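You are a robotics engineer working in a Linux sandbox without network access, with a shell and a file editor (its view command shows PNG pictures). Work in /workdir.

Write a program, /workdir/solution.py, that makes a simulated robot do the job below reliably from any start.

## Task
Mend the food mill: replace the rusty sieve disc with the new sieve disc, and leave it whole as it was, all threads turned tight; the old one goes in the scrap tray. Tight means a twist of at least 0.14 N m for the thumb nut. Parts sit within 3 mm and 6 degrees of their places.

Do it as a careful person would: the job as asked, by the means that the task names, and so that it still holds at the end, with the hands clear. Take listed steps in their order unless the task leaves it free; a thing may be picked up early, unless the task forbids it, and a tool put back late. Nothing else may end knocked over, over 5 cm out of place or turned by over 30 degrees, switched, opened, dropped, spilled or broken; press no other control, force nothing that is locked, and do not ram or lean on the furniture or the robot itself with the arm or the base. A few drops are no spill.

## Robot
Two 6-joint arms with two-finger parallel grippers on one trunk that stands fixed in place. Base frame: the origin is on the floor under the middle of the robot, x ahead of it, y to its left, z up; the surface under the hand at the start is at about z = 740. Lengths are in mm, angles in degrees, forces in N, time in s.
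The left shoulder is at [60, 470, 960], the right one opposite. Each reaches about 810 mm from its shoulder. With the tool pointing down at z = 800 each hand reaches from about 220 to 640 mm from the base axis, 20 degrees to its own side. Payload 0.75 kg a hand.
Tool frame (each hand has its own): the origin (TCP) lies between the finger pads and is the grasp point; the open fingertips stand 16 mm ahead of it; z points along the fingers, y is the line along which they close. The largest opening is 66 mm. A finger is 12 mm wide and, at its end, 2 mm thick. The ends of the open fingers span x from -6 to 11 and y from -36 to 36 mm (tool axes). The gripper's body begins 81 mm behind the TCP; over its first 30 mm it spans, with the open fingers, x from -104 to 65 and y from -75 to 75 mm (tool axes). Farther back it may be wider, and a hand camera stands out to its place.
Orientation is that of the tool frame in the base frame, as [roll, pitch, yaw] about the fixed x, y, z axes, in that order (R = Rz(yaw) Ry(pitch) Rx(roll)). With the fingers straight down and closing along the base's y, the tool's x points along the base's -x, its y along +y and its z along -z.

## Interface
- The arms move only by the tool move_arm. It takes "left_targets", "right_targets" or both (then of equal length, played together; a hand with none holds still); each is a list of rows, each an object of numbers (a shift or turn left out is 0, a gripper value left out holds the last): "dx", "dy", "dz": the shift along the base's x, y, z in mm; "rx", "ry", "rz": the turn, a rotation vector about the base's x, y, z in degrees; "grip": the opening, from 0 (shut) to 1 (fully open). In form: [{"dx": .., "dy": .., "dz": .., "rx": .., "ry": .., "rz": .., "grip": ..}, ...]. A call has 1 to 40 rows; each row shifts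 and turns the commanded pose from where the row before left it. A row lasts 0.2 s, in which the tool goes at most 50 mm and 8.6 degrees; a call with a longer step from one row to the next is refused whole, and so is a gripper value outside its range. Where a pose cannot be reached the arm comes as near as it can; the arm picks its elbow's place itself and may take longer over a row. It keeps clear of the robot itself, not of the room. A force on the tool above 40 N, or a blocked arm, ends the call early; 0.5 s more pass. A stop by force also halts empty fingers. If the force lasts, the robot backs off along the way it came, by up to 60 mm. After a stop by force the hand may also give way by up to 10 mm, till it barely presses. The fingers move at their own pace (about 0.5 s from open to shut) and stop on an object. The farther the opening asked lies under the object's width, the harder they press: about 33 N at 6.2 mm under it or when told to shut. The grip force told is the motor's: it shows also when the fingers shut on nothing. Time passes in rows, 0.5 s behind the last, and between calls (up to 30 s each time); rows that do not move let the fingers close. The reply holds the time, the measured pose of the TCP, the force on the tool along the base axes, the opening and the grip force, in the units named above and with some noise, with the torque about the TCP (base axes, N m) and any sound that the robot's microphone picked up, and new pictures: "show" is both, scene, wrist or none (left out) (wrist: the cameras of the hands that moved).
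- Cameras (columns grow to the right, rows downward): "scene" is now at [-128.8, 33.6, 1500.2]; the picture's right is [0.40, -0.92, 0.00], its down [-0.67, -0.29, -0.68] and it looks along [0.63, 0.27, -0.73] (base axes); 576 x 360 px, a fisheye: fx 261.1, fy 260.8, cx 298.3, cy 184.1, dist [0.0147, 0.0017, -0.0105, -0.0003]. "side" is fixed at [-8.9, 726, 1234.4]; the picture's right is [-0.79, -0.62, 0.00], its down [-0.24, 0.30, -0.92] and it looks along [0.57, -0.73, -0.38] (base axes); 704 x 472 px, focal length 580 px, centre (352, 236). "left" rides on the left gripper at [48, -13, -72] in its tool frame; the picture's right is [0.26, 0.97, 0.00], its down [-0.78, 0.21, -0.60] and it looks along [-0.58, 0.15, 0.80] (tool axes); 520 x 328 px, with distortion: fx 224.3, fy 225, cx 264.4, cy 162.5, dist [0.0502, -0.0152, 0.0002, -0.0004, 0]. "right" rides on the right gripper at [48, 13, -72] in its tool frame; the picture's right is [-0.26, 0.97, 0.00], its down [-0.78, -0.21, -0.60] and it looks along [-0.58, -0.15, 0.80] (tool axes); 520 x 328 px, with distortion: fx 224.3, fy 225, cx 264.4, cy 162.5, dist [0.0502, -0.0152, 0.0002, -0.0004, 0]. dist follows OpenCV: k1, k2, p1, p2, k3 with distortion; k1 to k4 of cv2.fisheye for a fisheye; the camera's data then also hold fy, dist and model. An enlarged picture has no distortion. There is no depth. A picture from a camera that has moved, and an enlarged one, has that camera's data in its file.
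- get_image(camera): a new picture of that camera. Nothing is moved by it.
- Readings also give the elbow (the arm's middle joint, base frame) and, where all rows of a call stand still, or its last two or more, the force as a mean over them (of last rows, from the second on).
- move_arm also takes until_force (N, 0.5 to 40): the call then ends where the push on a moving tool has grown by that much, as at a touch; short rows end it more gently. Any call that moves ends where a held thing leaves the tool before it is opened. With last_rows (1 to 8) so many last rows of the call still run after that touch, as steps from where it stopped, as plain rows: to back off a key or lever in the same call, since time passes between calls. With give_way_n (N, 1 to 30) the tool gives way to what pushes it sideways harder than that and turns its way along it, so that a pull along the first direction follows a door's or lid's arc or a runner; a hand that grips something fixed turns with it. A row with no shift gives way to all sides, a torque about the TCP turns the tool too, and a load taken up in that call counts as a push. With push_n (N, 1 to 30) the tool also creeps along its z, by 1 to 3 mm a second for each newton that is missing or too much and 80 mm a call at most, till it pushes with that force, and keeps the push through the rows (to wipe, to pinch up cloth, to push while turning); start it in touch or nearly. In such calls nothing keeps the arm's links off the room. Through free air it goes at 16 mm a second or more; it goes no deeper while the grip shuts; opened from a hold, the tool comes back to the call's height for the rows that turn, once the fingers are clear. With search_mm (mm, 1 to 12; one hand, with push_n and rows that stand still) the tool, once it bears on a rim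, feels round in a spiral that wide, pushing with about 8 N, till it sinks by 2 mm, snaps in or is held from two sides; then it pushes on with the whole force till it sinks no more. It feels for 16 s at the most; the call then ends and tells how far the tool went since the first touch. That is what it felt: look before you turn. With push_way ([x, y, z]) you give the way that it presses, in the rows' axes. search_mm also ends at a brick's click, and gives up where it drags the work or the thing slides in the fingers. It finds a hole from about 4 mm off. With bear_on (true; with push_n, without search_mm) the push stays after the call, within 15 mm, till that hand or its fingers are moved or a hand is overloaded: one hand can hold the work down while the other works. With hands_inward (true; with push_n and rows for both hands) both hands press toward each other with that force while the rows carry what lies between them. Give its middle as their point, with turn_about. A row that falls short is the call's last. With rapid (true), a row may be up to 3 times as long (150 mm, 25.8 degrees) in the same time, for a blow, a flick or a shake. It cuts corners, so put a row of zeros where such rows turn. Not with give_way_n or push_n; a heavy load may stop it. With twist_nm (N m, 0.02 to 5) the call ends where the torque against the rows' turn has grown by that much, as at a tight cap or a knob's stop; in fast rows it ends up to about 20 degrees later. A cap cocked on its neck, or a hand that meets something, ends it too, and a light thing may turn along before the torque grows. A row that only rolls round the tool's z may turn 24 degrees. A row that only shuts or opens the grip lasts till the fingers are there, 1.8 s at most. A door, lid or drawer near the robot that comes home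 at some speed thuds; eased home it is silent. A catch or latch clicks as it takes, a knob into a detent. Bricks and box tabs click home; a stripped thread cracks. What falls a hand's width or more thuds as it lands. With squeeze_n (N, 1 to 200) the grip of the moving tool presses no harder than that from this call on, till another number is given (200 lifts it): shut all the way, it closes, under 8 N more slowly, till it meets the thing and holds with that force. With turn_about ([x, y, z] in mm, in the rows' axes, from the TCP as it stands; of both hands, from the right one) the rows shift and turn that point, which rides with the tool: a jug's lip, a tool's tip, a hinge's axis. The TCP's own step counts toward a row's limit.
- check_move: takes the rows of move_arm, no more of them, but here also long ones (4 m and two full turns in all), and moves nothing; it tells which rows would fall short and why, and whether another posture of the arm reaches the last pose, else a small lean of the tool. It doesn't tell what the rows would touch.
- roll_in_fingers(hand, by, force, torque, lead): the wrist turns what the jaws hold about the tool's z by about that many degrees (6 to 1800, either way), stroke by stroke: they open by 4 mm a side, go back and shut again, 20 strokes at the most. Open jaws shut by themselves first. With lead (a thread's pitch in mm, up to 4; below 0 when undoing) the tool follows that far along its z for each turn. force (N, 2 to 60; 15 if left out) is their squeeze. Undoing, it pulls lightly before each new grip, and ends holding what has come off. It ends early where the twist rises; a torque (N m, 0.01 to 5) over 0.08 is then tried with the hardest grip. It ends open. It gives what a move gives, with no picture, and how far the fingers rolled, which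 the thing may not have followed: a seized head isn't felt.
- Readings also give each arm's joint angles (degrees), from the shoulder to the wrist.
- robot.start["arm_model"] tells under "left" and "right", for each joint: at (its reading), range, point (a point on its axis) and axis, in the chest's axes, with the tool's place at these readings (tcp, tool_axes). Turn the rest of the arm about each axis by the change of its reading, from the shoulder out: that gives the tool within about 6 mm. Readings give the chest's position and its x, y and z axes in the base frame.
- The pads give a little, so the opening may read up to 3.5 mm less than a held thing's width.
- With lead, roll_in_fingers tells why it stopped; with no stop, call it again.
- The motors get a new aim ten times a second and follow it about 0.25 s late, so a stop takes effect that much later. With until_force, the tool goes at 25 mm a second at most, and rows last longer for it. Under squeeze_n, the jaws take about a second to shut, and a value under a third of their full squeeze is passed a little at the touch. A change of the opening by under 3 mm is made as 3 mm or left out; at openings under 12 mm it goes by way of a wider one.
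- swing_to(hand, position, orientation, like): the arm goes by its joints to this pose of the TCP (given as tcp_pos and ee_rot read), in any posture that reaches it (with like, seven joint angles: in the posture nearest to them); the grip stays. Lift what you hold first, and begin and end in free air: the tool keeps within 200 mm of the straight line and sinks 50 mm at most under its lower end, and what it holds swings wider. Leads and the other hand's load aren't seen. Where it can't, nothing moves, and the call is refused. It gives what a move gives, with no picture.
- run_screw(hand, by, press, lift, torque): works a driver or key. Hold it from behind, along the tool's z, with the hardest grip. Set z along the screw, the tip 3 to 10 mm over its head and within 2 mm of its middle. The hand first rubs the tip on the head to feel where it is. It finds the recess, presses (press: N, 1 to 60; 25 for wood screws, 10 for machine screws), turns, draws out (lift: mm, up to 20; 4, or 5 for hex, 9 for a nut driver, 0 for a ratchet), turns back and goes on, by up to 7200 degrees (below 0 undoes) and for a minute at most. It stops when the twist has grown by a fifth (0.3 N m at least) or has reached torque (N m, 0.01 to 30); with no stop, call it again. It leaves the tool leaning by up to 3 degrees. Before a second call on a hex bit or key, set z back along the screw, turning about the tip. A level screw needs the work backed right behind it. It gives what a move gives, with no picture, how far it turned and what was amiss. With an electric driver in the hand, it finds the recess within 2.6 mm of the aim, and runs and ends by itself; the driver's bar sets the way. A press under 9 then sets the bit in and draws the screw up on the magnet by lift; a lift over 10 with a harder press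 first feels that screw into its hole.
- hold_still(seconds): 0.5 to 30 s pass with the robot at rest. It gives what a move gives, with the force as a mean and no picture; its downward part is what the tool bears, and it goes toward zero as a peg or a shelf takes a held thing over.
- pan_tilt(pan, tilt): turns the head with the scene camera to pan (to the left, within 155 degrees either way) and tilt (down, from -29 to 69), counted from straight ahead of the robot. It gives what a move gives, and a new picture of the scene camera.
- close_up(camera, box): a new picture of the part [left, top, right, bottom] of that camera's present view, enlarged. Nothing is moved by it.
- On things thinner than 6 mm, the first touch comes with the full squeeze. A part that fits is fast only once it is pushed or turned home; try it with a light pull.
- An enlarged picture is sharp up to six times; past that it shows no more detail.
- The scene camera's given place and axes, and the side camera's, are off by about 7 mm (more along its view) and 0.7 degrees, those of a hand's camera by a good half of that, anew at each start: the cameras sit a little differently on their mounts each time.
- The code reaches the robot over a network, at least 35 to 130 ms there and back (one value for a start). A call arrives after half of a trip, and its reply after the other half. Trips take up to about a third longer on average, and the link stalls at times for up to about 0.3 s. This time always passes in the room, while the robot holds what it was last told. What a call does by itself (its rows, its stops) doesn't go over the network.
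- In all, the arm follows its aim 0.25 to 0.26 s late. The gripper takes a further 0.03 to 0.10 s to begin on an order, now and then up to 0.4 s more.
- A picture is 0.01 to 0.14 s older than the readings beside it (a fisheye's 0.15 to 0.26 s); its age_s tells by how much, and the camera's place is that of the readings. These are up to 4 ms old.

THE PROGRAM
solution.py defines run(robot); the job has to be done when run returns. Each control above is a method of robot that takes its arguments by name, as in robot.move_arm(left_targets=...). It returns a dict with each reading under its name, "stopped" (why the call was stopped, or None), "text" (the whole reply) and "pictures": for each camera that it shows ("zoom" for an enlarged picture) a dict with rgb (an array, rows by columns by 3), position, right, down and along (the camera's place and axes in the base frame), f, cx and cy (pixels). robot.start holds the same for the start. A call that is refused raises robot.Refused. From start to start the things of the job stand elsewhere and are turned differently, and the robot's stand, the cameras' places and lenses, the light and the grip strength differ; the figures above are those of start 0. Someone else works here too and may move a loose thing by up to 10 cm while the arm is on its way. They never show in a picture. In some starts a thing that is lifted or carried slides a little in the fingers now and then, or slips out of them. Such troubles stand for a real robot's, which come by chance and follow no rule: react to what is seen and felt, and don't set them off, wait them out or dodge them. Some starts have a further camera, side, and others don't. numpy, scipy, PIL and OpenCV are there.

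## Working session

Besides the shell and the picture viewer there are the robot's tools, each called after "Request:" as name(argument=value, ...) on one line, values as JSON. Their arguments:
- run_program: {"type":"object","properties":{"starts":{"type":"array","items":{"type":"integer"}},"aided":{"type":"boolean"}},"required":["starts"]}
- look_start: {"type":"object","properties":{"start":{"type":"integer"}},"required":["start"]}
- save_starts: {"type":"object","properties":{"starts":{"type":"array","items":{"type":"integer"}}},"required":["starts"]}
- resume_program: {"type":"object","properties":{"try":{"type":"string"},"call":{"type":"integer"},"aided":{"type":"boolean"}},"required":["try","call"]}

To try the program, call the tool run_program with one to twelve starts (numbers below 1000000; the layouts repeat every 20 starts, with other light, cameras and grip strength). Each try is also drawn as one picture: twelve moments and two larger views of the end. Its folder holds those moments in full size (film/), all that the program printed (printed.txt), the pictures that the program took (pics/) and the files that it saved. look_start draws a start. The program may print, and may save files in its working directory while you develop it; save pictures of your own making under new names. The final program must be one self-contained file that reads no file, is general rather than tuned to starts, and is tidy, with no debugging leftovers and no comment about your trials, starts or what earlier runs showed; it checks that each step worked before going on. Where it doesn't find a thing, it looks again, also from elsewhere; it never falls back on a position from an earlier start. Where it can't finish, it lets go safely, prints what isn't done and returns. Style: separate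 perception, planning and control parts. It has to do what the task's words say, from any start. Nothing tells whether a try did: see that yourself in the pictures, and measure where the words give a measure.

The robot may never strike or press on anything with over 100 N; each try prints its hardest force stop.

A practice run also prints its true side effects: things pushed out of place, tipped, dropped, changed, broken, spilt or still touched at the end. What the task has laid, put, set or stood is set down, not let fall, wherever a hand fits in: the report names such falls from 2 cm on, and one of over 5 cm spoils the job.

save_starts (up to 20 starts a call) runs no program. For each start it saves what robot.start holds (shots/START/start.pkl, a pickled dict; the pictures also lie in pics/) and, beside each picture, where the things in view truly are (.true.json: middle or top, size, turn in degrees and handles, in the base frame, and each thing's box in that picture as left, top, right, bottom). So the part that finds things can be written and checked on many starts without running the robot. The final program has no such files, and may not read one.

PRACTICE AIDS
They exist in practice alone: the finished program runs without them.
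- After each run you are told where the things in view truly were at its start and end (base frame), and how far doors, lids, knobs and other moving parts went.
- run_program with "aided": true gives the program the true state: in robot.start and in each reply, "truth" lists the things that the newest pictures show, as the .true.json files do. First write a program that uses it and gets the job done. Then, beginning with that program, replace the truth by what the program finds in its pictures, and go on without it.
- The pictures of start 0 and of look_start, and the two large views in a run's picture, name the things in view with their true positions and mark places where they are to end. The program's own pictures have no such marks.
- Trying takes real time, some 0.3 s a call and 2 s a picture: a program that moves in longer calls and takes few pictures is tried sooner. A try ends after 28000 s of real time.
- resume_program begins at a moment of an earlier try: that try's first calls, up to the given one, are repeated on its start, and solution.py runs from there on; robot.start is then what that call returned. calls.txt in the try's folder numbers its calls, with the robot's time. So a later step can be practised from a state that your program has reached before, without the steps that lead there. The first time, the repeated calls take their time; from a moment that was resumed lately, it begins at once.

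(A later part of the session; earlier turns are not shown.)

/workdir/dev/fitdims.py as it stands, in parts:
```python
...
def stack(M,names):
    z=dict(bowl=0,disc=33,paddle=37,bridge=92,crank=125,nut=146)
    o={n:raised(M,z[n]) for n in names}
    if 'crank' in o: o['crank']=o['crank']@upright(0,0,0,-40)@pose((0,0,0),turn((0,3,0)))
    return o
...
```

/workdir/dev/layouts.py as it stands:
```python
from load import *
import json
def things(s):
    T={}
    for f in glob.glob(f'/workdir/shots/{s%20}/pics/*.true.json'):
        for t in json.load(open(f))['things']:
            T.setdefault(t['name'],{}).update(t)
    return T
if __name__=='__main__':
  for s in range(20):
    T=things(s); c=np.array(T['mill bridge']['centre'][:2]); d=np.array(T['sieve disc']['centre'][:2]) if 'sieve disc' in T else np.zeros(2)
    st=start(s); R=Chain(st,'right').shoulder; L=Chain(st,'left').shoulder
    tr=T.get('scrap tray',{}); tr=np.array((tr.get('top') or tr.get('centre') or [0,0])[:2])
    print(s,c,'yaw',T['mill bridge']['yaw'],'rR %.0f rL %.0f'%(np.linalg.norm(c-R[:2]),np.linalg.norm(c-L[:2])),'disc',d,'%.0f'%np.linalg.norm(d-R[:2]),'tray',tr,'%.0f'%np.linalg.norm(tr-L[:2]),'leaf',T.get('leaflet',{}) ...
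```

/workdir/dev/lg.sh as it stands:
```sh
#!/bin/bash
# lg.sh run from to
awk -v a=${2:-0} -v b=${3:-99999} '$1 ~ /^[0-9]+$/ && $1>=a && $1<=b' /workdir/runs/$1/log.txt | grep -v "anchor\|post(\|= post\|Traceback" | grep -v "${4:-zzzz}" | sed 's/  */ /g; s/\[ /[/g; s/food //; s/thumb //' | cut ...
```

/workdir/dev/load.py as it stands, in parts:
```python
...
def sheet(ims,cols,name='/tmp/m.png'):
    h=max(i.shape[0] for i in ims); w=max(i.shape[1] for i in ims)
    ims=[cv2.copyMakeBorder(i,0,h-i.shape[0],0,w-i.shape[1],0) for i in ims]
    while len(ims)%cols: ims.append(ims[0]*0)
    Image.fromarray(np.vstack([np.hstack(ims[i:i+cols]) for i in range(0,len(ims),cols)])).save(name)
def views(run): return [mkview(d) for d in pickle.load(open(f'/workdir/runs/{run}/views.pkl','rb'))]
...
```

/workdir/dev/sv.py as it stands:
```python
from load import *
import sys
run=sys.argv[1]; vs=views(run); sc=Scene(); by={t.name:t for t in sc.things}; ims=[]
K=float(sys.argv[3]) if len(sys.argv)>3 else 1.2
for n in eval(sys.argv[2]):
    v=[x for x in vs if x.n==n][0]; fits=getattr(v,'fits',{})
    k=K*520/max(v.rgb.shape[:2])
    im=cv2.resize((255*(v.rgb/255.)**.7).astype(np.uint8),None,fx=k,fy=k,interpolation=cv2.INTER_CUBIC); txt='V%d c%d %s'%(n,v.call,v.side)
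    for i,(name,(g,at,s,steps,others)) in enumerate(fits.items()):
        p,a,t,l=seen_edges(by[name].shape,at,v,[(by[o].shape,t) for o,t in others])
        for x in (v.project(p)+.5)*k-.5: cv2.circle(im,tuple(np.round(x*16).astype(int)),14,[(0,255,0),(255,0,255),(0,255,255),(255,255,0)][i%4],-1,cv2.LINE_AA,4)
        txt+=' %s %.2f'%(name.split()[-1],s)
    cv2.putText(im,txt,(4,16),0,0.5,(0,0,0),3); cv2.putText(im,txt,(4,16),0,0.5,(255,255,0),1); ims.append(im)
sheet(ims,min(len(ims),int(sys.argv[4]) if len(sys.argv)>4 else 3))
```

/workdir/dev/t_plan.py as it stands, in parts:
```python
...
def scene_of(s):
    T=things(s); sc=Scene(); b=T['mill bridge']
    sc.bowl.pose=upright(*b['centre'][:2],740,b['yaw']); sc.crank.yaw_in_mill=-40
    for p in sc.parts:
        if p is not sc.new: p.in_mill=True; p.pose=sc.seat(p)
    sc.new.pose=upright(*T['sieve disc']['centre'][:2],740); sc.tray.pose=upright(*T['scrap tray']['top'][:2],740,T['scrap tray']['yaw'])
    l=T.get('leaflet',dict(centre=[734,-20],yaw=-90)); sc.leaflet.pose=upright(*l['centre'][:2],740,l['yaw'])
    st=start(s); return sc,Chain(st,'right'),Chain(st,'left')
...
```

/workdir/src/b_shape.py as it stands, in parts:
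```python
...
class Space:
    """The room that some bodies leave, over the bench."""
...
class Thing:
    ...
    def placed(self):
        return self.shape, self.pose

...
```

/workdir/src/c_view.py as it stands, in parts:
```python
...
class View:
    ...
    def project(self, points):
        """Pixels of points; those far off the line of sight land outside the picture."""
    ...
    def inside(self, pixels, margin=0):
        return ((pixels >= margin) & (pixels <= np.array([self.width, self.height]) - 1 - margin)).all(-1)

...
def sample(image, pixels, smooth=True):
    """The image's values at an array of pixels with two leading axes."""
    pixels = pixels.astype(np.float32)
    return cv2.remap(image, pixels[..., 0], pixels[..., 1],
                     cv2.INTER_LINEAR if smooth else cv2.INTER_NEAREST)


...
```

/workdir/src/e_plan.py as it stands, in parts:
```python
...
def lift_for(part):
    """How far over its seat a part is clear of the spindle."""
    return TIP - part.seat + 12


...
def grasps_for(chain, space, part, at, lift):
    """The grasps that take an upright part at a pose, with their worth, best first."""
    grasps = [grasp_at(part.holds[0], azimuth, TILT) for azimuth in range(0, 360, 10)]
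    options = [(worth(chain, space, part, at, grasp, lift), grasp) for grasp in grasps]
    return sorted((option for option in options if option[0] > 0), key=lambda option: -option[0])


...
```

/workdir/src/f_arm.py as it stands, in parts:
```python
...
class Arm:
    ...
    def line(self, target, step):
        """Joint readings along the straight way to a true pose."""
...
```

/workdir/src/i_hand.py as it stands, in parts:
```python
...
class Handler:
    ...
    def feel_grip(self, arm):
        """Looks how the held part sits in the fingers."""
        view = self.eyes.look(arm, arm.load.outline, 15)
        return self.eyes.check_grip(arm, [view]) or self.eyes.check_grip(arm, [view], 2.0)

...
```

```bash
cd /workdir; for s in 14 15 16 17 18 19 4 0; do echo "== $s"; grep "INJECT\|FOUND\|!! recover\|!! rescue\|!! take Trouble\|= set_up\|FAILED" runs/036_start$s/log.txt | sed 's/  */ /g; s/\[ /[/g; s/food //; s/thumb //; s/astray False//; s/in_mill False//; s/bowl \[[^;]*;//' | cut -c1-190 | head -24; done
```

```text
== 14
 201 INJECT crank <488.8 -224.0 862.4 y-171.5 l3.0> bowl <423.9 -87.3 740.0 y-104.7 l0.0> 4 12
 227 FOUND crank <472.9 -194.8 750.7 y-174.1 l90.8> mid [443.04 -178.77 750.48]   T:  crank [441, -173, 752] y-174.0 t90
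 242 INJECT bridge <474.5 -197.9 864.3 y-135.4 l7.7> bowl <424.1 -87.6 740.0 y-104.4 l0.0> 4 16
 279 FOUND bridge <474.0 -192.7 738.5 y34.5 l0.7> mid [473.88 -192.59 749.48]   T:  bridge [472, -186, 751] y-145.0 t0
 296 INJECT paddle <513.0 -350.3 955.4 y-122.7 l0.5> bowl <423.5 -87.8 740.0 y-104.8 l0.0> 12 26
 312 FOUND paddle <512.6 -350.0 740.1 y-122.6 l0.2> mid [506.06 -359.96 784.21]   T:  paddle [506, -353, 784] y-122.0 t0
 330 INJECT rusty disc <455.9 -27.8 911.9 y-86.5 l3.2> bowl <422.4 -88.4 740.0 y-104.7 l0.0> 3 21
 350 FOUND rusty disc <445.9 -64.9 810.3 y137.4 l83.6> mid [436.66 -74.12 811.72] astray True  T:  rusty [434, -69, 812] y-62.0 t83
 382 !! rescue Trouble [there is no clear way for the left arm]
 389 FOUND mill <423.0 -87.3 740.0 y-105.0 l0.0> mid [438.26 -44.31 821.4 ]   T: bowl [436, -38, 821] y-105.0 t0
 396 !! recover Trouble [there is no clear way for the left arm]
 403 FOUND mill <423.4 -87.4 740.0 y-104.9 l0.0> mid [438.59 -44.38 821.4 ]   T: bowl [436, -38, 821] y-105.0 t0
 417 !! recover Trouble [there is no clear way for the left arm]
 424 FOUND mill <423.1 -87.5 740.0 y-104.9 l0.0> mid [438.24 -44.42 821.4 ]   T: bowl [436, -38, 821] y-105.0 t0
 444 FOUND rusty disc <303.1 42.0 739.3 y-0.0 l0.5> mid [302.99 41.97 752.41]   T:  rusty [300, 47, 753] y29.0 t0
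 505 !! recover Lost [the mill is not where it was]
== 15
 178 INJECT nut <417.1 -321.9 837.8 y-107.3 l0.2> bowl <358.1 -148.0 740.0 y-86.4 l0.0> 12 15
 194 FOUND nut <424.2 -317.2 744.9 y-95.7 l36.6> mid [420.1 -319.48 751.2 ]   T:  nut [418, -330, 748] y148.0 t0
 284 INJECT rusty disc <357.5 -147.9 916.3 y-86.6 l0.2> bowl <356.6 -147.2 740.0 y-86.6 l0.0> 0 28
 334 !! recover Trouble [the rusty disc is nowhere to be seen]
 340 FOUND mill <358.3 -147.6 740.0 y-86.5 l0.0> mid [359.07 -101.98 821.4 ]   T: bowl [364, -109, 821] y-88.0 t0
 361 FOUND rusty disc <362.8 -145.7 756.9 y161.3 l14.5> mid [359.72 -146.78 769.67] astray True  T:  rusty [362, -155, 786] y-88.0 t0
 361 = set_up False 
 361 !! rescue Trouble [the rusty disc has fallen so that it can't be taken]
 366 FOUND mill <358.3 -147.3 740.0 y-86.5 l0.0> mid [359.11 -101.71 821.4 ]   T: bowl [364, -109, 821] y-88.0 t0
 374 FOUND rusty disc <358.2 -147.3 772.5 y72.5 l1.9> mid [357.83 -147.32 785.67]  in_mill True T:  rusty [362, -155, 786] y-88.0 t0
 441 INJECT new disc <302.4 -391.7 783.4 y0.0 l0.2> bowl <359.1 -147.8 740.0 y-86.4 l0.0> 0 44
 457 FOUND new disc <302.4 -391.5 738.7 y0.0 l0.3> mid [302.36 -391.43 751.8 ]   T:  disc [301, -398, 753] y-35.0 t0; rusty [477, 194, 757] y-48.0 t0
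 530 INJECT paddle <537.8 -307.6 953.6 y-136.7 l1.0> bowl <357.6 -148.3 740.0 y-86.7 l0.0> 13 22
 546 FOUND paddle <333.4 -312.9 768.6 y161.8 l103.2> mid [342.2 -270.94 752.8 ]   T:  paddle [362, -287, 753] y-34.0 t103
 546 = set_up False 
 546 !! take Trouble [the paddle has fallen so that it can't be set up]
 551 FOUND mill <358.2 -147.8 740.0 y-86.6 l0.0> mid [359.11 -102.21 821.4 ]   T: bowl [364, -109, 821] y-88.0 t0
 560 FOUND paddle <333.4 -313.2 769.0 y161.9 l103.2> mid [342.13 -271.27 753.06]   T:  paddle [362, -287, 753] y-34.0 t103
 560 = set_up False 
 560 !! take Trouble [the paddle has fallen so that it can't be set up]
 560 FAILED the paddle has fallen so that it can't be set up
== 16
 170 INJECT nut <450.7 -312.0 911.1 y-98.5 l0.4> bowl <393.4 -175.8 740.0 y-79.3 l0.0> 6 15
 186 FOUND nut <450.8 -313.1 739.3 y-106.2 l1.5> mid [450.62 -312.92 747.17]   T:  nut [457, -324, 748] y130.0 t0
 205 INJECT crank <493.2 -422.4 952.4 y140.3 l2.0> bowl <393.3 -176.0 740.0 y-79.4 l0.0> 16 26
 220 FOUND crank <505.4 -433.5 738.8 y140.5 l0.4> mid [483.92 -415.62 757.98]   T:  crank [488, -428, 759] y139.0 t0
 238 INJECT bridge <481.7 -494.1 903.4 y-141.7 l0.2> bowl <393.4 -175.8 740.0 y-79.2 l0.0> 12 19
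 253 FOUND bridge <477.4 -489.7 739.0 y-146.7 l0.4> mid [477.4 -489.63 749.93]   T:  bridge [480, -502, 751] y-148.0 t0
 293 INJECT rusty disc <393.8 -175.5 915.3 y-79.4 l0.3> bowl <392.3 -174.2 740.0 y-79.3 l0.0> 0 30
 335 !! recover Trouble [the rusty disc is nowhere to be seen]
 341 FOUND mill <392.9 -175.4 740.0 y-79.4 l0.0> mid [388.03 -129.97 821.4 ]   T: bowl [399, -140, 821] y-81.0 t0
 362 FOUND rusty disc <392.0 -173.4 778.5 y164.8 l167.1> mid [391.28 -170.54 765.72] astray True  T:  rusty [407, -189, 793] y-83.0 t18
 362 = set_up False 
 362 !! rescue Trouble [the rusty disc has fallen so that it can't be taken]
 367 FOUND mill <393.2 -175.5 740.0 y-79.4 l0.0> mid [388.31 -130.15 821.4 ]   T: bowl [399, -140, 821] y-81.0 t0
 375 FOUND rusty disc <391.8 -173.7 778.1 y162.2 l8.0> mid [392.11 -175.45 791.14]  in_mill True T:  rusty [407, -189, 793] y-83.0 t18
 395 FOUND rusty disc <394.8 -178.7 785.2 y-83.3 l0.3> mid [394.86 -178.75 798.32]  in_mill True T:  rusty [405, -191, 791] y-86.0 t13
 417 FOUND rusty disc <396.1 -179.9 785.0 y-83.8 l0.6> mid [396.25 -179.9 798.13]  in_mill True T:  rusty [407, -192, 791] y-88.0 t13
 435 FOUND rusty disc <397.7 -181.3 785.0 y-84.5 l0.4> mid [397.74 -181.36 798.13]  in_mill True T:  rusty [408, -193, 791] y-89.0 t13
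 453 FOUND rusty disc <397.6 -182.9 776.7 y-85.8 l0.3> mid [397.67 -182.97 789.81]  in_mill True T:  rusty [408, -195, 791] y-90.0 t13
 471 FOUND rusty disc <393.3 -187.2 785.0 y-88.6 l0.7> mid [393.42 -187.28 798.17]  in_mill True T:  rusty [403, -199, 791] y-93.0 t13
 488 FOUND rusty disc <390.0 -193.7 785.4 y-86.4 l0.4> mid [389.94 -193.7 798.57]  in_mill True T:  rusty [400, -206, 791] y-91.0 t13
 508 FOUND rusty disc <391.2 -196.4 776.7 y-87.8 l0.5> mid [391.11 -196.5 789.8 ]  in_mill True T:  rusty [401, -208, 791] y-92.0 t13
 526 FOUND rusty disc <388.8 -203.0 773.2 y-85.7 l1.1> mid [388.55 -202.99 786.39]  in_mill True T:  rusty [399, -213, 791] y-90.0 t13
 535 FOUND rusty disc <388.6 -202.1 785.4 y-85.6 l0.3> mid [388.65 -202.14 798.57]  in_mill True T:  rusty [399, -213, 791] y-90.0 t13
 552 FOUND rusty disc <387.4 -206.8 785.0 y-83.5 l0.2> mid [387.42 -206.76 798.19]  in_mill True T:  rusty [397, -218, 791] y-88.0 t13
== 17
 204 INJECT crank <489.1 -449.8 807.1 y-175.1 l6.4> bowl <384.7 -124.9 740.0 y-38.2 l0.0> 14 18
 220 FOUND crank <492.2 -444.7 739.6 y132.6 l3.5> mid [473.24 -425.26 759.78]   T:  crank [476, -417, 760] y133.0 t2
 274 INJECT paddle <545.5 -372.1 825.6 y-49.8 l2.1> bowl <384.6 -125.6 740.0 y-38.5 l0.0> 12 18
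 289 FOUND paddle <528.5 -363.8 741.1 y-35.8 l2.7> mid [539.96 -369.8 784.93]   T:  paddle [541, -360, 785] y-35.0 t3
 307 INJECT rusty disc <386.4 -128.9 946.6 y-39.5 l0.8> bowl <385.1 -126.7 740.0 y-39.2 l0.0> 2 21
 348 !! recover Trouble [the rusty disc is nowhere to be seen]
 354 FOUND mill <384.4 -126.9 740.0 y-39.4 l0.0> mid [351.55 -95.25 821.4 ]   T: bowl [349, -88, 821] y-39.0 t0
 385 !! recover Trouble [the rusty disc is nowhere to be seen]
 391 FOUND mill <384.4 -126.9 740.0 y-39.3 l0.0> mid [351.53 -95.3 821.4 ]   T: bowl [349, -88, 821] y-39.0 t0
 404 FOUND rusty disc <395.9 -117.6 738.9 y100.3 l135.4> mid [403.28 -112.14 729.51] astray True  T:  rusty [383, -120, 786] y-36.0 t0
 404 = set_up False 
 404 !! rescue Trouble [the rusty disc has fallen so that it can't be taken]
 409 FOUND mill <384.4 -126.9 740.0 y-39.4 l0.0> mid [351.47 -95.27 821.4 ]   T: bowl [349, -88, 821] y-39.0 t0
 444 !! recover Trouble [the rusty disc is nowhere to be seen]
 444 FAILED the rusty disc is nowhere to be seen
 _recover(self,thing); P('FOUND',thing.name,brief(thing.pose),'mid',None if thing.pose is None else carry(thing.pose,(thing.shape.corners.min(0)+thing.shape.corners.max(0))/2),'astray',thing
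== 18
 183 INJECT nut <374.5 -159.2 908.9 y-122.5 l0.0> bowl <364.8 -131.8 740.0 y-116.8 l0.0> 1 11
 265 FOUND nut None mid None   T:  nut [385, -148, 783] y-51.0 t180
 333 INJECT bridge <324.9 -307.1 910.2 y-112.5 l1.0> bowl <365.1 -132.1 740.0 y-116.7 l0.0> 7 15
 336 !! recover Dropped [the bridge is not where it was]
 349 FOUND bridge <341.7 -301.8 738.8 y-120.8 l0.7> mid [341.57 -301.76 749.75]   T:  bridge [338, -298, 751] y-121.0 t0
 358 FOUND nut <640.4 551.8 754.1 y29.4 l90.1> mid [644.28 544.97 754.04]   T:  nut [385, -148, 783] y-51.0 t180
 376 INJECT paddle <363.8 -129.1 953.2 y-116.5 l0.1> bowl <364.9 -131.8 740.0 y-116.5 l0.0> 2 25
 396 FOUND paddle <364.4 -131.8 777.1 y-116.7 l0.1> mid [359.11 -142.45 821.26]  in_mill True T:  paddle [354, -139, 821] y-116.0 t0
 440 INJECT rusty disc <297.2 59.8 799.7 y-43.9 l0.1> bowl <365.1 -131.7 740.0 y-117.0 l0.0> 20 21
 455 FOUND rusty disc <298.4 57.3 738.6 y-43.9 l0.8> mid [298.23 57.35 751.7 ]   T:  rusty [292, 60, 753] y-46.0 t0
 500 INJECT new disc <418.2 -261.7 947.0 y69.5 l3.5> bowl <365.1 -131.7 740.0 y-117.0 l0.0> 17 24
 520 FOUND new disc <378.0 -249.3 767.1 y79.5 l153.7> mid [381.77 -244.79 755.29]   T:  disc [373, -234, 759] y-87.0 t0; rusty [476, 193, 757] y-46.0 t0
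 520 = set_up False 
 520 !! take Trouble [the new disc has fallen so that it can't be set up]
 526 FOUND mill <364.5 -132.0 740.0 y-116.5 l0.0> mid [388.03 -92.9 821.4 ]   T: bowl [384, -88, 821] y-116.0 t0
 535 FOUND new disc <379.4 -250.3 767.0 y99.1 l153.7> mid [382.42 -245.29 755.19]   T:  disc [373, -234, 759] y-87.0 t0; rusty [476, 193, 757] y-46.0 t0
 535 = set_up False 
 535 !! take Trouble [the new disc has fallen so that it can't be set up]
 540 FOUND mill <364.6 -131.9 740.0 y-116.5 l0.0> mid [388.08 -92.81 821.4 ]   T: bowl [384, -88, 821] y-116.0 t0
 549 FOUND new disc <377.9 -237.8 744.3 y105.7 l0.5> mid [377.97 -237.92 757.47]   T:  disc [373, -234, 759] y-87.0 t0; rusty [476, 193, 757] y-46.0 t0
 581 FOUND mill <407.4 -91.6 740.0 y175.5 l0.0> mid [452.44 -98.8 821.4 ]   T: bowl [422, -46, 821] y-111.0 t0
 799 FOUND crank <494.6 -335.4 752.0 y120.3 l93.9> mid [464.17 -320.75 750.05]   T:  crank [460, -317, 752] y121.0 t90
 815 INJECT crank <429.5 -336.9 807.0 y170.3 l59.1> bowl <407.2 -92.0 740.0 y176.6 l0.0> 11 25
 830 FOUND crank <449.1 -437.7 750.9 y173.2 l88.5> mid [423.56 -415.51 750.84]   T:  crank [420, -412, 752] y173.0 t90
== 19
 176 INJECT nut <441.4 -124.2 905.4 y-112.9 l0.3> bowl <432.0 -96.0 740.0 y-105.7 l0.0> 1 12
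 238 FOUND nut <323.3 628.1 755.7 y-98.2 l100.6> mid [323.03 620.35 754.21]   T:  nut [462, -101, 786] y-133.0 t36
 275 INJECT bridge <487.0 -369.8 906.6 y-136.7 l0.3> bowl <431.5 -96.1 740.0 y-105.8 l0.0> 10 18
 291 FOUND bridge <487.2 -369.6 739.2 y-137.1 l1.7> mid [486.97 -369.37 750.18]   T:  bridge [486, -354, 751] y-136.0 t0
 341 INJECT rusty disc <294.8 39.6 875.5 y-44.7 l0.2> bowl <432.6 -96.8 740.0 y-105.5 l0.0> 14 19
 356 FOUND rusty disc <293.4 39.8 739.3 y-44.7 l0.6> mid [293.3 39.75 752.43]   T:  rusty [283, 50, 753] y-44.0 t0
 394 FOUND new disc <245.9 -359.5 739.8 y-0.0 l0.6> mid [245.97 -359.38 752.95]   T:  disc [245, -350, 753] y-127.0 t0; rusty [476, 293, 757] y-33.0 t0
 448 !! recover Lost [the mill is not where it was]
== 4
 204 INJECT crank <330.6 -302.9 911.1 y-108.8 l0.1> bowl <363.0 -31.4 740.0 y-63.6 l0.0> 12 20
 220 FOUND crank <374.7 -228.8 738.9 y-85.0 l0.5> mid [377.01 -256.71 757.96]   T:  crank [388, -270, 759] y-87.0 t0
 235 INJECT bridge <457.6 -207.9 950.1 y-115.4 l6.3> bowl <362.9 -31.0 740.0 y-63.6 l0.0> 9 25
 273 FOUND bridge <458.2 -208.3 740.5 y67.6 l1.3> mid [458.12 -208.1 751.47]   T:  bridge [471, -224, 753] y-114.0 t1
 291 INJECT paddle <463.5 -208.3 848.5 y-116.1 l7.1> bowl <362.7 -31.5 740.0 y-63.7 l0.0> 6 14
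 306 FOUND paddle <490.5 -224.9 773.3 y-61.4 l106.5> mid [500.13 -269.49 772.17]   T:  paddle [499, -284, 756] y-178.0 t106
 325 INJECT rusty disc <410.5 213.3 940.6 y25.9 l7.8> bowl <362.7 -31.2 740.0 y-63.5 l0.0> 12 25
 341 FOUND rusty disc <414.4 216.7 763.5 y21.1 l154.6> mid [412.73 222.06 751.58]   T:  rusty [438, 200, 771] y27.0 t21
 341 = set_up False 
 341 !! take Trouble [the rusty disc has fallen so that it can't be set up]
 346 FOUND mill <362.7 -31.6 740.0 y-63.8 l0.0> mid [345.78 10.85 821.4 ]   T: bowl [365, -1, 821] y-65.0 t0
 346 = set_up False 
 346 !! take Trouble [the rusty disc has fallen so that it can't be set up]
 351 FOUND mill <362.7 -31.6 740.0 y-63.8 l0.0> mid [345.84 10.78 821.4 ]   T: bowl [365, -1, 821] y-65.0 t0
 351 = set_up False 
 351 !! take Trouble [the rusty disc has fallen so that it can't be set up]
 356 FOUND mill <362.8 -31.5 740.0 y-63.7 l0.0> mid [345.89 10.86 821.4 ]   T: bowl [365, -1, 821] y-65.0 t0
 356 = set_up False 
 356 !! take Trouble [the rusty disc has fallen so that it can't be set up]
 356 FAILED the rusty disc has fallen so that it can't be set up
== 0
 217 INJECT crank <461.6 -84.5 915.9 y-88.8 l0.1> bowl <460.9 -86.6 740.0 y-52.2 l0.0> 0 20
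 284 !! recover Lost [the mill is not where it was]
 291 FOUND mill <461.3 -85.9 740.0 y-52.0 l0.0> mid [436.12 -47.8 821.4 ]   T: bowl [439, -51, 821] y-53.0 t0
 372 INJECT bridge <466.7 -236.6 865.0 y-90.1 l4.5> bowl <461.1 -85.8 740.0 y-51.9 l0.0> 11 15
 375 !! recover Dropped [the bridge is not where it was]
 409 !! recover Lost [the mill is not where it was]
 423 FOUND mill <470.2 -240.5 740.0 y-76.4 l0.0> mid [463.06 -195.4 821.4 ]   T: bowl [478, -199, 821] y-93.0 t0
 440 FOUND bridge <641.1 -40.8 739.4 y87.8 l0.9> mid [640.91 -40.77 750.35]   T:  bridge [471, -245, 843] y-93.0 t0
 462 FOUND crank <417.1 -207.3 825.7 y-33.0 l90.5> mid [423.55 -234.16 806.12] astray True  T:  crank [425, -238, 806] y-34.0 t92
 462 = set_up False 
 471 !! rescue Lost [the paddle is not where it was]
 478 FOUND paddle <469.9 -240.7 777.1 y-105.1 l0.1> mid [466.75 -252.07 821.16]  in_mill True T:  paddle [469, -256, 821] y-105.0 t0
 486 FOUND crank <417.2 -207.5 825.9 y-33.3 l90.3> mid [423.51 -234.36 806.32] astray True  T:  crank [425, -238, 806] y-34.0 t92
 486 = set_up False 
 499 !! rescue Lost [the paddle is not where it was]
 506 FOUND paddle <469.7 -240.5 776.9 y-104.4 l0.1> mid [466.7 -251.91 821. ]  in_mill True T:  paddle [469, -256, 821] y-105.0 t0
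 514 FOUND crank <417.0 -207.2 825.9 y-32.8 l90.5> mid [423.46 -234.03 806.25] astray True  T:  crank [425, -238, 806] y-34.0 t92
 514 = set_up False 
 523 !! rescue Lost [the paddle is not where it was]
 530 FOUND paddle <469.7 -240.1 776.9 y-104.2 l0.2> mid [466.72 -251.58 821. ]  in_mill True T:  paddle [469, -256, 821] y-105.0 t0
 538 FOUND crank <416.8 -206.6 825.8 y-33.1 l89.9> mid [423.29 -233.54 806.32] astray True  T:  crank [425, -238, 806] y-34.0 t92
 538 = set_up False 
 548 !! rescue Lost [the paddle is not where it was]
 555 FOUND paddle <469.8 -240.2 776.9 y15.3 l0.2> mid [481.14 -236.99 821.04]  in_mill True T:  paddle [469, -256, 821] y-105.0 t0
```

```bash
cd /workdir; cat > dev/slips.py <<'EOF'
import re,sys,glob
import numpy as np
for f in sorted(glob.glob('/workdir/runs/0*/log.txt')):
    n=int(f.split('/')[-2][:3])
    if n<int(sys.argv[1]) or n>int(sys.argv[2]): continue
    L=open(f).read().split('\n'); out=[]; last=''
    for i,l in enumerate(L):
        if 'feel_grip(' in l:
            m=re.search(r'refit\((.*?),.*d\[(.*?)\]',L[i+1])
            if m:
                d=np.array(m[2].split(),float)
                if np.linalg.norm(d[:3])>3 or np.linalg.norm(d[3:])>5: out.append('%s slid %s %s'%(l.split()[0],m[1].split()[-1],d.round(0).astype(int).tolist()))
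        m=re.search(r'!! (\w+) (Dropped|Stuck) \[the (.*?) is',l)
        if m and l.split()[0]!=last: last=l.split()[0]; out.append('%s %s %s in %s'%(last,m[2].upper(),m[3],m[1]))
    print(f.split('/')[-2],'; '.join(out))
EOF
python dev/slips.py 22 36
```

```text
022_start7 
023_start7 
024_start7 
025_start7 
026_start7 
027_start0 483 DROPPED bridge in thread_on
027_start1 186 slid crank [-1, 3, -10, 10, 2, 8]; 439 slid bridge [0, 0, -3, 1, 2, 3]
027_start15 189 slid crank [2, -1, 0, -2, -3, 5]; 212 DROPPED bridge in put_down; 562 slid crank [0, 0, -2, 1, -7, 8]
027_start7 243 slid paddle [2, 0, 0, 0, -1, -6]
028_start0 
029_start1 
030_start1 
031_start1 
032_start2 209 slid crank [2, 1, 0, 4, -5, 2]; 287 slid disc [0, 0, -8, 0, 0, 0]; 332 DROPPED new disc in lift; 434 slid paddle [2, 0, -9, 0, -2, 7]
032_start3 222 slid crank [3, -2, 0, -2, -3, 1]; 505 slid bridge [-1, 0, -4, 0, -1, 0]
032_start4 195 DROPPED crank in lift
032_start5 192 slid nut [1, -1, -4, -1, -2, 0]; 500 slid bridge [1, 0, -5, 0, 1, -1]
032_start6 
032_start7 508 slid crank [0, 2, -6, 4, 0, 12]
032_start8 226 slid bridge [1, 1, 0, 4, -3, 3]
032_start9 
033_start10 
033_start11 
033_start12 272 slid paddle [0, -1, -1, -1, 0, -8]
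033_start13 
033_start14 282 slid paddle [1, -1, 0, 0, -1, -5]
033_start9 
034_start0 246 slid bridge [1, 0, -3, 0, -1, 5]; 291 DROPPED rusty disc in lift
034_start1 217 slid crank [1, -1, -2, -5, -12, 3]; 504 slid crank [3, 0, -6, 0, -10, 4]
034_start10 
034_start11 
034_start12 227 DROPPED crank in put_down; 340 DROPPED rusty disc in lift
034_start13 
034_start4 195 slid crank [2, 1, -8, 12, -8, 11]
034_start9 244 STUCK thumb nut in lift
035_start0 303 slid disc [-1, -1, -9, 0, 0, 0]
036_start0 220 DROPPED crank in put_down; 375 DROPPED bridge in put_down
036_start14 204 DROPPED crank in put_down; 245 DROPPED bridge in put_down; 299 DROPPED paddle in put_down; 333 DROPPED rusty disc in put_down
036_start15 181 DROPPED thumb nut in put_down; 287 DROPPED rusty disc in put_down; 444 DROPPED new disc in thread_on; 533 DROPPED paddle in thread_on
036_start16 173 DROPPED thumb nut in put_down; 208 DROPPED crank in put_down; 241 DROPPED bridge in put_down; 296 DROPPED rusty disc in put_down; 391 STUCK rusty disc in lift; 413 STUCK rusty disc in lift; 431 STUCK rusty disc in lift; 449 STUCK rusty disc in lift; 467 STUCK rusty disc in lift; 484 STUCK rusty disc in lift; 504 STUCK rusty disc in lift; 522 STUCK rusty disc in lift; 548 STUCK rusty disc in lift; 567 STUCK rusty disc in lift; 585 STUCK rusty disc in lift; 603 STUCK rusty disc in lift; 620 STUCK rusty disc in lift; 639 STUCK rusty disc in lift; 662 STUCK rusty disc in lift; 679 STUCK rusty disc in lift; 698 STUCK rusty disc in lift; 715 STUCK rusty disc in lift; 734 STUCK rusty disc in lift; 752 STUCK rusty disc in lift; 770 STUCK rusty disc in lift; 788 STUCK rusty disc in lift; 808 STUCK rusty disc in lift; 826 STUCK rusty disc in lift; 843 STUCK rusty disc in lift; 862 STUCK rusty disc in lift; 879 STUCK rusty disc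 in lift; 898 STUCK rusty disc in lift; 916 STUCK rusty disc in lift; 934 STUCK rusty disc in lift; 951 STUCK rusty disc in lift; 970 STUCK rusty disc in lift; 990 STUCK rusty disc in lift; 1010 STUCK rusty disc in lift; 1028 STUCK rusty disc in lift; 1045 STUCK rusty disc in lift; 1063 STUCK rusty disc in lift; 1081 STUCK rusty disc in lift; 1100 STUCK rusty disc in lift; 1120 STUCK rusty disc in lift; 1138 STUCK rusty disc in lift; 1156 STUCK rusty disc in lift; 1177 STUCK rusty disc in lift; 1195 STUCK rusty disc in lift; 1212 STUCK rusty disc in lift; 1230 STUCK rusty disc in lift; 1251 STUCK rusty disc in lift; 1270 STUCK rusty disc in lift; 1288 STUCK rusty disc in lift; 1306 DROPPED rusty disc in lift
036_start17 207 DROPPED crank in put_down; 277 DROPPED paddle in put_down; 310 DROPPED rusty disc in put_down
036_start18 186 DROPPED thumb nut in put_down; 336 DROPPED bridge in put_down; 379 DROPPED paddle in put_down; 443 DROPPED rusty disc in put_down; 503 DROPPED new disc in thread_on; 818 DROPPED crank in put_down
036_start19 179 DROPPED thumb nut in put_down; 251 slid crank [0, 0, 1, 0, -6, -3]; 278 DROPPED bridge in put_down; 309 slid paddle [2, -1, -3, 0, -1, 1]; 344 DROPPED rusty disc in put_down
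036_start4 207 DROPPED crank in put_down; 238 DROPPED bridge in put_down; 294 DROPPED paddle in put_down; 328 DROPPED rusty disc in put_down
```

```bash
cd /workdir/dev; cat t_plan.py; cat t_right.py
```

```text
from layouts import *
import sys
def scene_of(s):
    T=things(s); sc=Scene(); b=T['mill bridge']
    sc.bowl.pose=upright(*b['centre'][:2],740,b['yaw']); sc.crank.yaw_in_mill=-40
    for p in sc.parts:
        if p is not sc.new: p.in_mill=True; p.pose=sc.seat(p)
    sc.new.pose=upright(*T['sieve disc']['centre'][:2],740); sc.tray.pose=upright(*T['scrap tray']['top'][:2],740,T['scrap tray']['yaw'])
    l=T.get('leaflet',dict(centre=[734,-20],yaw=-90)); sc.leaflet.pose=upright(*l['centre'][:2],740,l['yaw'])
    st=start(s); return sc,Chain(st,'right'),Chain(st,'left')
if __name__=='__main__':
  sc=Scene()
  for p in sc.parts: print(p.name,[(round(lean_of(r)),round(r[2,3],1)) for r in rests_of(p)])
  for s in eval(sys.argv[1]):
    sc,R,L=scene_of(s); t=time.time(); c=sc.bowl.pose[:3,3]
    print(s,c[:2],'strokes',[(a,len(b)) for a,b in (stroke_range(ch,raised(sc.nut.pose,6)) for ch in(R,L))],'%.1fs'%(time.time()-t),end=' ')
    vp=viewpoints(L,Space(sc.placed()),c+140*UP,310,(20,28)); print('watch',len(vp),max(v[0] for v in vp).round(1))
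    for p in (sc.nut,sc.crank,sc.bridge,sc.paddle,sc.old):
        t=time.time(); sp=Space(sc.placed(p)); o=grasps_for(R,sp,p,p.pose,lift_for(p))
        if not o: print('   NO GRASP',p.name); p.pose=None; continue
        v,g=o[0]; az=azimuth_of((p.pose@g)[:3,2]); t1=time.time()
        if p is sc.old: at=next((a for a in places_for(R,sc,sp,p,g,np.array([330,0,0])) if np.linalg.norm((a[:3,3]-L.shoulder)[:2])<640 and grasps_for(L,sp,p,a,HOVER)),None)
        else: at=next(places_for(R,sc,sp,p,g,c+[0,-200,0]),None)
        print('   %s n%d worth %.0f az %.0f ->'%(p.name[:6],len(o),v,az),None if at is None else at[:2,3],'%.1f %.1f'%(t1-t,time.time()-t1),end=';'); p.pose=at; p.in_mill=False
    sp=Space(sc.placed(sc.new,sc.old)); o=grasps_for(R,sp,sc.new,sc.new.pose,HOVER); print(' new',len(o),o and '%.0f'%o[0][0],'tray',[('%.0f'%x[0]) for x in grasps_for(L,sp,sc.old,raised(sc.tray.pose,4),HOVER)[:1]])
from t_plan import *
sc,R,L=scene_of(5)
for p in sc.parts: p.pose=None; p.in_mill=False
for p in sc.parts[1:]:
    for r in rests_of(p)[1:]:
        p.pose=upright(430,-380,740,70)@r; out=[round(lean_of(p.pose))]; t=time.time()
        while lean_of(p.pose)>UPRIGHT:
            plan=righting(R,sc,Space(sc.placed(p)),p)
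            if not plan: out.append('STUCK'); break
            g,at=plan; out.append('(hand %.0f->%.0f at %s)'%(180-lean_of(p.pose@g),180-lean_of(at@g),carry(g,PAD).round())); p.pose=at; out.append(round(lean_of(at)))
        print(p.name,*out,'%.1fs'%(time.time()-t),flush=True)
    p.pose=None
```

```bash
cd /workdir/dev; cat > t_a.py <<'EOF'
from t_plan import *
D={'thumb nut':(12,11,10),'crank':(15.5,13,12),'bridge':(16.5,14,12),'paddle':(78,68,60),'rusty disc':(20.5,17,15)}
for s in range(20):
    sc,R,L=scene_of(s); out=[]
    for p in (sc.nut,sc.crank,sc.bridge,sc.paddle,sc.old):
        sp=Space(sc.placed(p)); r=[]
        for g in D[p.name]:
            p.holds[0]=(0,0,g)
            o=grasps_for(R,sp,p,p.pose,lift_for(p)); r.append('%2d/%2.0f'%(len(o),o[0][0] if o else -1))
        out.append(p.name[:5]+' '+' '.join(r)); p.pose=None
    print(s,' | '.join(out))
EOF
python t_a.py
```

```text
0 thumb 19/38 19/38 19/38 | crank 16/36 14/35 11/34 | bridg 19/37 15/36 13/36 | paddl 17/38 17/36 17/36 | rusty 13/27 13/26 13/25
1 thumb 25/39 25/39 25/39 | crank 20/36 17/36 14/36 | bridg 24/35 18/34 15/34 | paddl 21/35 22/35 22/34 | rusty 19/25 19/25 19/24
2 thumb 33/35 33/35 33/35 | crank 29/34 25/33 19/33 | bridg 33/33 25/33 21/32 | paddl 27/34 28/33 28/33 | rusty 26/24 26/24 26/23
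3 thumb 33/35 33/35 33/35 | crank 29/33 25/33 19/33 | bridg 33/33 25/32 21/32 | paddl 30/33 31/33 32/32 | rusty 25/24 25/23 25/23
4 thumb 23/39 23/39 23/39 | crank 19/37 16/37 11/37 | bridg 23/35 18/35 16/35 | paddl 20/36 21/35 21/35 | rusty 16/26 16/25 16/24
5 thumb 24/39 24/39 24/39 | crank 20/36 16/36 11/36 | bridg 24/34 19/34 16/34 | paddl 21/35 22/35 22/34 | rusty 17/25 17/25 17/23
6 thumb 33/35 33/35 33/35 | crank 29/33 25/33 19/33 | bridg 33/32 26/32 23/32 | paddl 30/33 32/33 33/32 | rusty 20/24 20/23 20/22
7 thumb 33/35 33/35 33/35 | crank 29/34 25/33 19/33 | bridg 33/33 25/33 21/33 | paddl 29/33 31/33 33/32 | rusty 23/24 23/23 22/23
8 thumb 33/35 33/35 33/35 | crank 29/33 25/33 19/33 | bridg 33/32 26/32 23/32 | paddl 32/33 33/32 33/32 | rusty 19/24 19/23 19/23
9 thumb 16/38 16/38 16/38 | crank 12/38 10/38  8/38 | bridg 16/38 13/38 12/38 | paddl 12/38 14/38 14/38 | rusty 11/26 11/26 11/25
10 thumb 33/35 33/35 33/35 | crank 29/34 25/34 19/34 | bridg 33/33 25/32 21/31 | paddl 28/34 28/33 29/33 | rusty 26/24 26/24 26/23
11 thumb 33/36 33/36 33/36 | crank 27/34 24/34 19/33 | bridg 31/32 25/32 21/32 | paddl 26/34 27/33 27/33 | rusty 21/24 21/24 22/23
12 thumb 32/35 32/35 32/35 | crank 28/33 24/33 18/33 | bridg 32/32 26/32 23/32 | paddl 32/33 32/32 32/32 | rusty 20/24 20/23 20/23
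13 thumb 27/38 27/38 28/38 | crank 23/35 19/35 13/35 | bridg 27/34 21/34 18/34 | paddl 23/34 24/34 25/34 | rusty 20/25 20/24 20/23
14 thumb 23/39 23/39 24/39 | crank 19/37 15/37 10/37 | bridg 23/35 17/35 14/35 | paddl 21/35 21/35 21/34 | rusty 18/25 18/25 18/24
15 thumb 32/35 32/35 32/35 | crank 28/33 24/31 18/31 | bridg 32/32 25/32 22/32 | paddl 32/32 32/32 32/32 | rusty 20/24 19/23 19/23
16 thumb 33/34 33/34 33/34 | crank 29/33 25/33 19/33 | bridg 33/33 27/33 24/33 | paddl 31/33 33/33 33/32 | rusty 20/24 20/23 20/23
17 thumb 33/36 33/36 33/35 | crank 29/34 25/33 19/33 | bridg 33/32 25/32 21/32 | paddl 26/34 28/33 28/33 | rusty 22/24 22/24 22/23
18 thumb 33/35 33/35 33/35 | crank 28/33 24/33 18/33 | bridg 32/32 24/32 20/32 | paddl 30/33 30/32 32/32 | rusty 25/24 25/23 25/23
19 thumb 23/39 23/39 23/39 | crank 19/38 15/37 10/37 | bridg 23/35 17/34 14/34 | paddl 21/35 21/34 21/34 | rusty 18/26 18/25 18/24
```

```bash
cd /workdir/dev; W=150 ./lg.sh 036_start19 176 240 'CHECK\|SEATS\|\[V[0-9]*\], \[<' | head -30; W=150 ./lg.sh 036_start18 336 358 'CHECK\|SEATS' | tail -12
```

```text
 176 INJECT nut <441.4 -124.2 905.4 y-112.9 l0.3> bowl <432.0 -96.0 740.0 y-105.7 l0.0> 1 12
 177 grip(right, 37.90) -> 38.40 F[1.8 1.6 0.2]
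 179 grip(right, 0) -> 0.00 F[1.3 0.4 -0.1]
 179 !! put_down Dropped [the nut is not where it was]
 179 !! lay_aside Dropped [the nut is not where it was]
 179 !! remove Dropped [the nut is not where it was]
 179 recover(nut)
 179 clear_hands()
 181 grip(right, 41.90) -> 42.20 F[3.1 3.4 0.1]
 182 find(nut)
 188 sightings(nut, [V47,V48,V49], [<0.0 0.0 0.0 y0.0 l0.0>,<0.0 0.0 14.8 y-37.5 l90.0>,<0.0 0.0 15.7 y180.0 l180.0>,<0.0 0.0 4.6 y4.3 l37.5>]) -> [[<
 188 inspect(nut)
 192 sightings(nut, [V50,V51], [<0.0 0.0 0.0 y0.0 l0.0>,<0.0 0.0 14.8 y-37.5 l90.0>,<0.0 0.0 15.7 y180.0 l180.0>,<0.0 0.0 4.6 y4.3 l37.5>], [513.9 -68
 192 inspect(nut)
 196 sightings(nut, [V52,V53], [<0.0 0.0 0.0 y0.0 l0.0>,<0.0 0.0 14.8 y-37.5 l90.0>,<0.0 0.0 15.7 y180.0 l180.0>,<0.0 0.0 4.6 y4.3 l37.5>], [714.56 56
 196 inspect(nut)
 200 sightings(nut, [V54,V55], [<0.0 0.0 0.0 y0.0 l0.0>,<0.0 0.0 14.8 y-37.5 l90.0>,<0.0 0.0 15.7 y180.0 l180.0>,<0.0 0.0 4.6 y4.3 l37.5>], [345.75 17
 200 peer(nut)
 208 refit(mill, [V56], arr) -> True s0.60 d[-0.85 -0.55 0. 0. 0. 0.2 ] <431.2 -96.6 740.0 y-105.5 l0.0>
 208 refit(mill, [V56,V57,V58,V59], arr) -> True s0.62 d[-0.01 -0. 0. 0. 0. -0.1 ] <431.1 -96.6 740.0 y-105.6 l0.0>
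 208 fit_on_spindle(paddle, [V56,V57,V58,V59]) -> [<431.0 -96.5 776.8 y-105.8 l0.5>,0.54] 
 214 inspect(nut)
 218 sightings(nut, [V63,V64], [<0.0 0.0 0.0 y0.0 l0.0>,<0.0 0.0 14.8 y-37.5 l90.0>,<0.0 0.0 15.7 y180.0 l180.0>,<0.0 0.0 4.6 y4.3 l37.5>], [511.32 16
 224 inspect(nut)
 228 sightings(nut, [V68,V69], [<0.0 0.0 0.0 y0.0 l0.0>,<0.0 0.0 14.8 y-37.5 l90.0>,<0.0 0.0 15.7 y180.0 l180.0>,<0.0 0.0 4.6 y4.3 l37.5>], [758.78 54
 234 inspect(nut)
 238 sightings(nut, [V73,V74], [<0.0 0.0 0.0 y0.0 l0.0>,<0.0 0.0 14.8 y-37.5 l90.0>,<0.0 0.0 15.7 y180.0 l180.0>,<0.0 0.0 4.6 y4.3 l37.5>], [318.15 57
 238 = inspect [V73,V74] 
 238 = find [V73,V74] 
 238 FOUND nut <323.3 628.1 755.7 y-98.2 l100.6> mid [323.03 620.35 754.21] astray False in_mill False T: bowl [439, -39, 821] y-104.0 t0; nut [462, -
 349 recover(nut)
 349 clear_hands()
 349 find(nut)
 354 sightings(nut, [V112,V113,V114], [<0.0 0.0 0.0 y0.0 l0.0>,<0.0 0.0 14.8 y-37.5 l90.0>,<0.0 0.0 15.7 y180.0 l180.0>,<0.0 0.0 4.6 y4.3 l37.5>]) -> 
 354 inspect(nut)
 358 sightings(nut, [V115,V116], [<0.0 0.0 0.0 y0.0 l0.0>,<0.0 0.0 14.8 y-37.5 l90.0>,<0.0 0.0 15.7 y180.0 l180.0>,<0.0 0.0 4.6 y4.3 l37.5>], [639.67 
 358 = inspect [V115,V116] 
 358 = find [V115,V116] 
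 358 FOUND nut <640.4 551.8 754.1 y29.4 l90.1> mid [644.28 544.97 754.04] astray False in_mill False T: bowl [384, -88, 821] y-116.0 t0; nut [385, -14
 358 remove(paddle)
 358 take(paddle, function)
 358 pick(right, paddle, <2.2 -2.7 87.4 y-50.0 l154.0>)
```

```bash
cd /workdir/dev; python sv.py 036_start19 "[47,48,49,56,57,58,59,73,74]" 0.8 3; cp /tmp/m.png /tmp/m1.png; python sv.py 036_start18 "[115,116]" 0.9 2
```

```text
(no output)
```

View /tmp/m1.png

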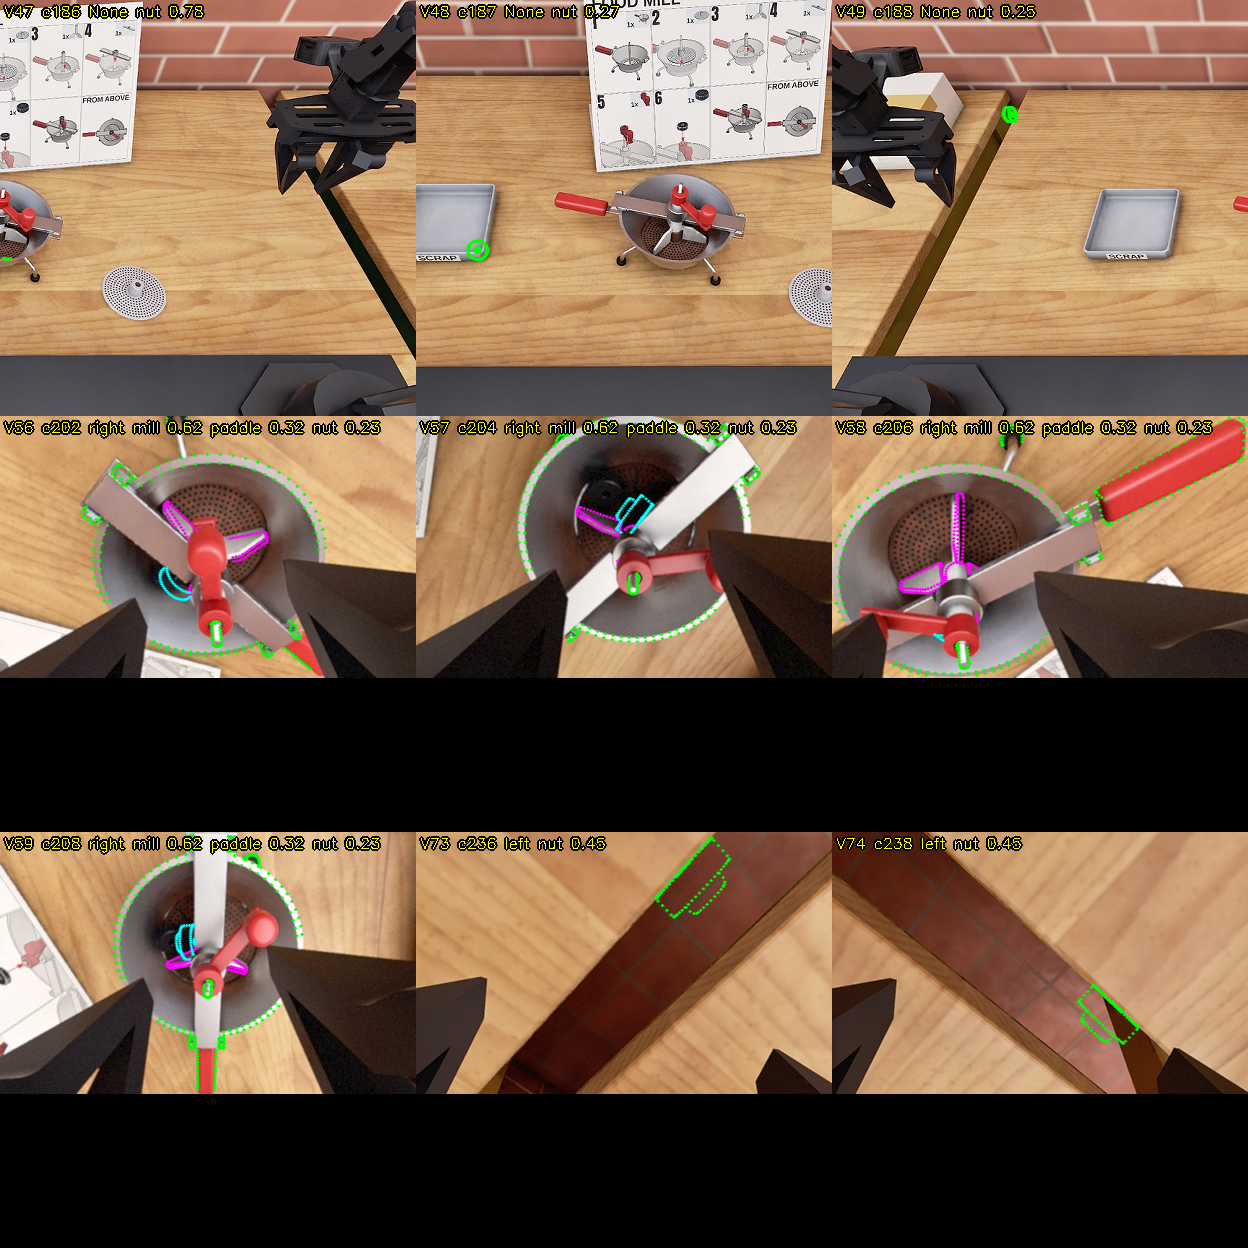

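View /tmp/m.png

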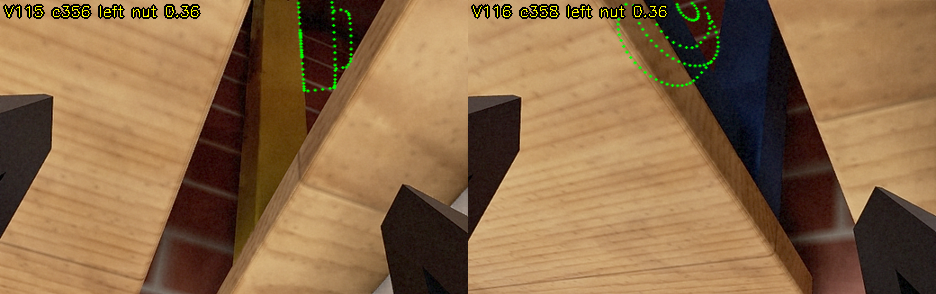

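```bash
cd /workdir/dev; cat > t_a.py <<'EOF'
from load import *
ims=[]
runs={}
for r in sorted(glob.glob('/workdir/runs/03[2346]_start*')): runs[int(r.split('start')[1])]=r.split('/')[-1]
for s,run in sorted(runs.items()):
    vs=[v for v in views(run)[:4] if v.side is None][1:4]
    Y,X=np.meshgrid(np.arange(900,-900,-3.),np.arange(1000,150,-3.)); G=np.stack([X,Y,0*X+740],-1)
    im=np.zeros(X.shape+(3,),np.uint8); 
    for v in vs:
        px=v.project(G); m=v.inside(px); im[m]=sample(v.rgb,px)[m]
    for y in (-600,-500,500,600): cv2.line(im,(int((900-y)/3),0),(int((900-y)/3),999),(0,255,255),1)
    for x in (238,680): cv2.line(im,(0,int((1000-x)/3)),(999,int((1000-x)/3)),(0,255,255),1)
    cv2.putText(im,str(s),(5,25),0,.8,(255,255,0),2); ims.append(cv2.resize(im,None,fx=.62,fy=.62,interpolation=cv2.INTER_AREA))
sheet(ims,4)
EOF
python t_a.py
```

```text
(no output)
```

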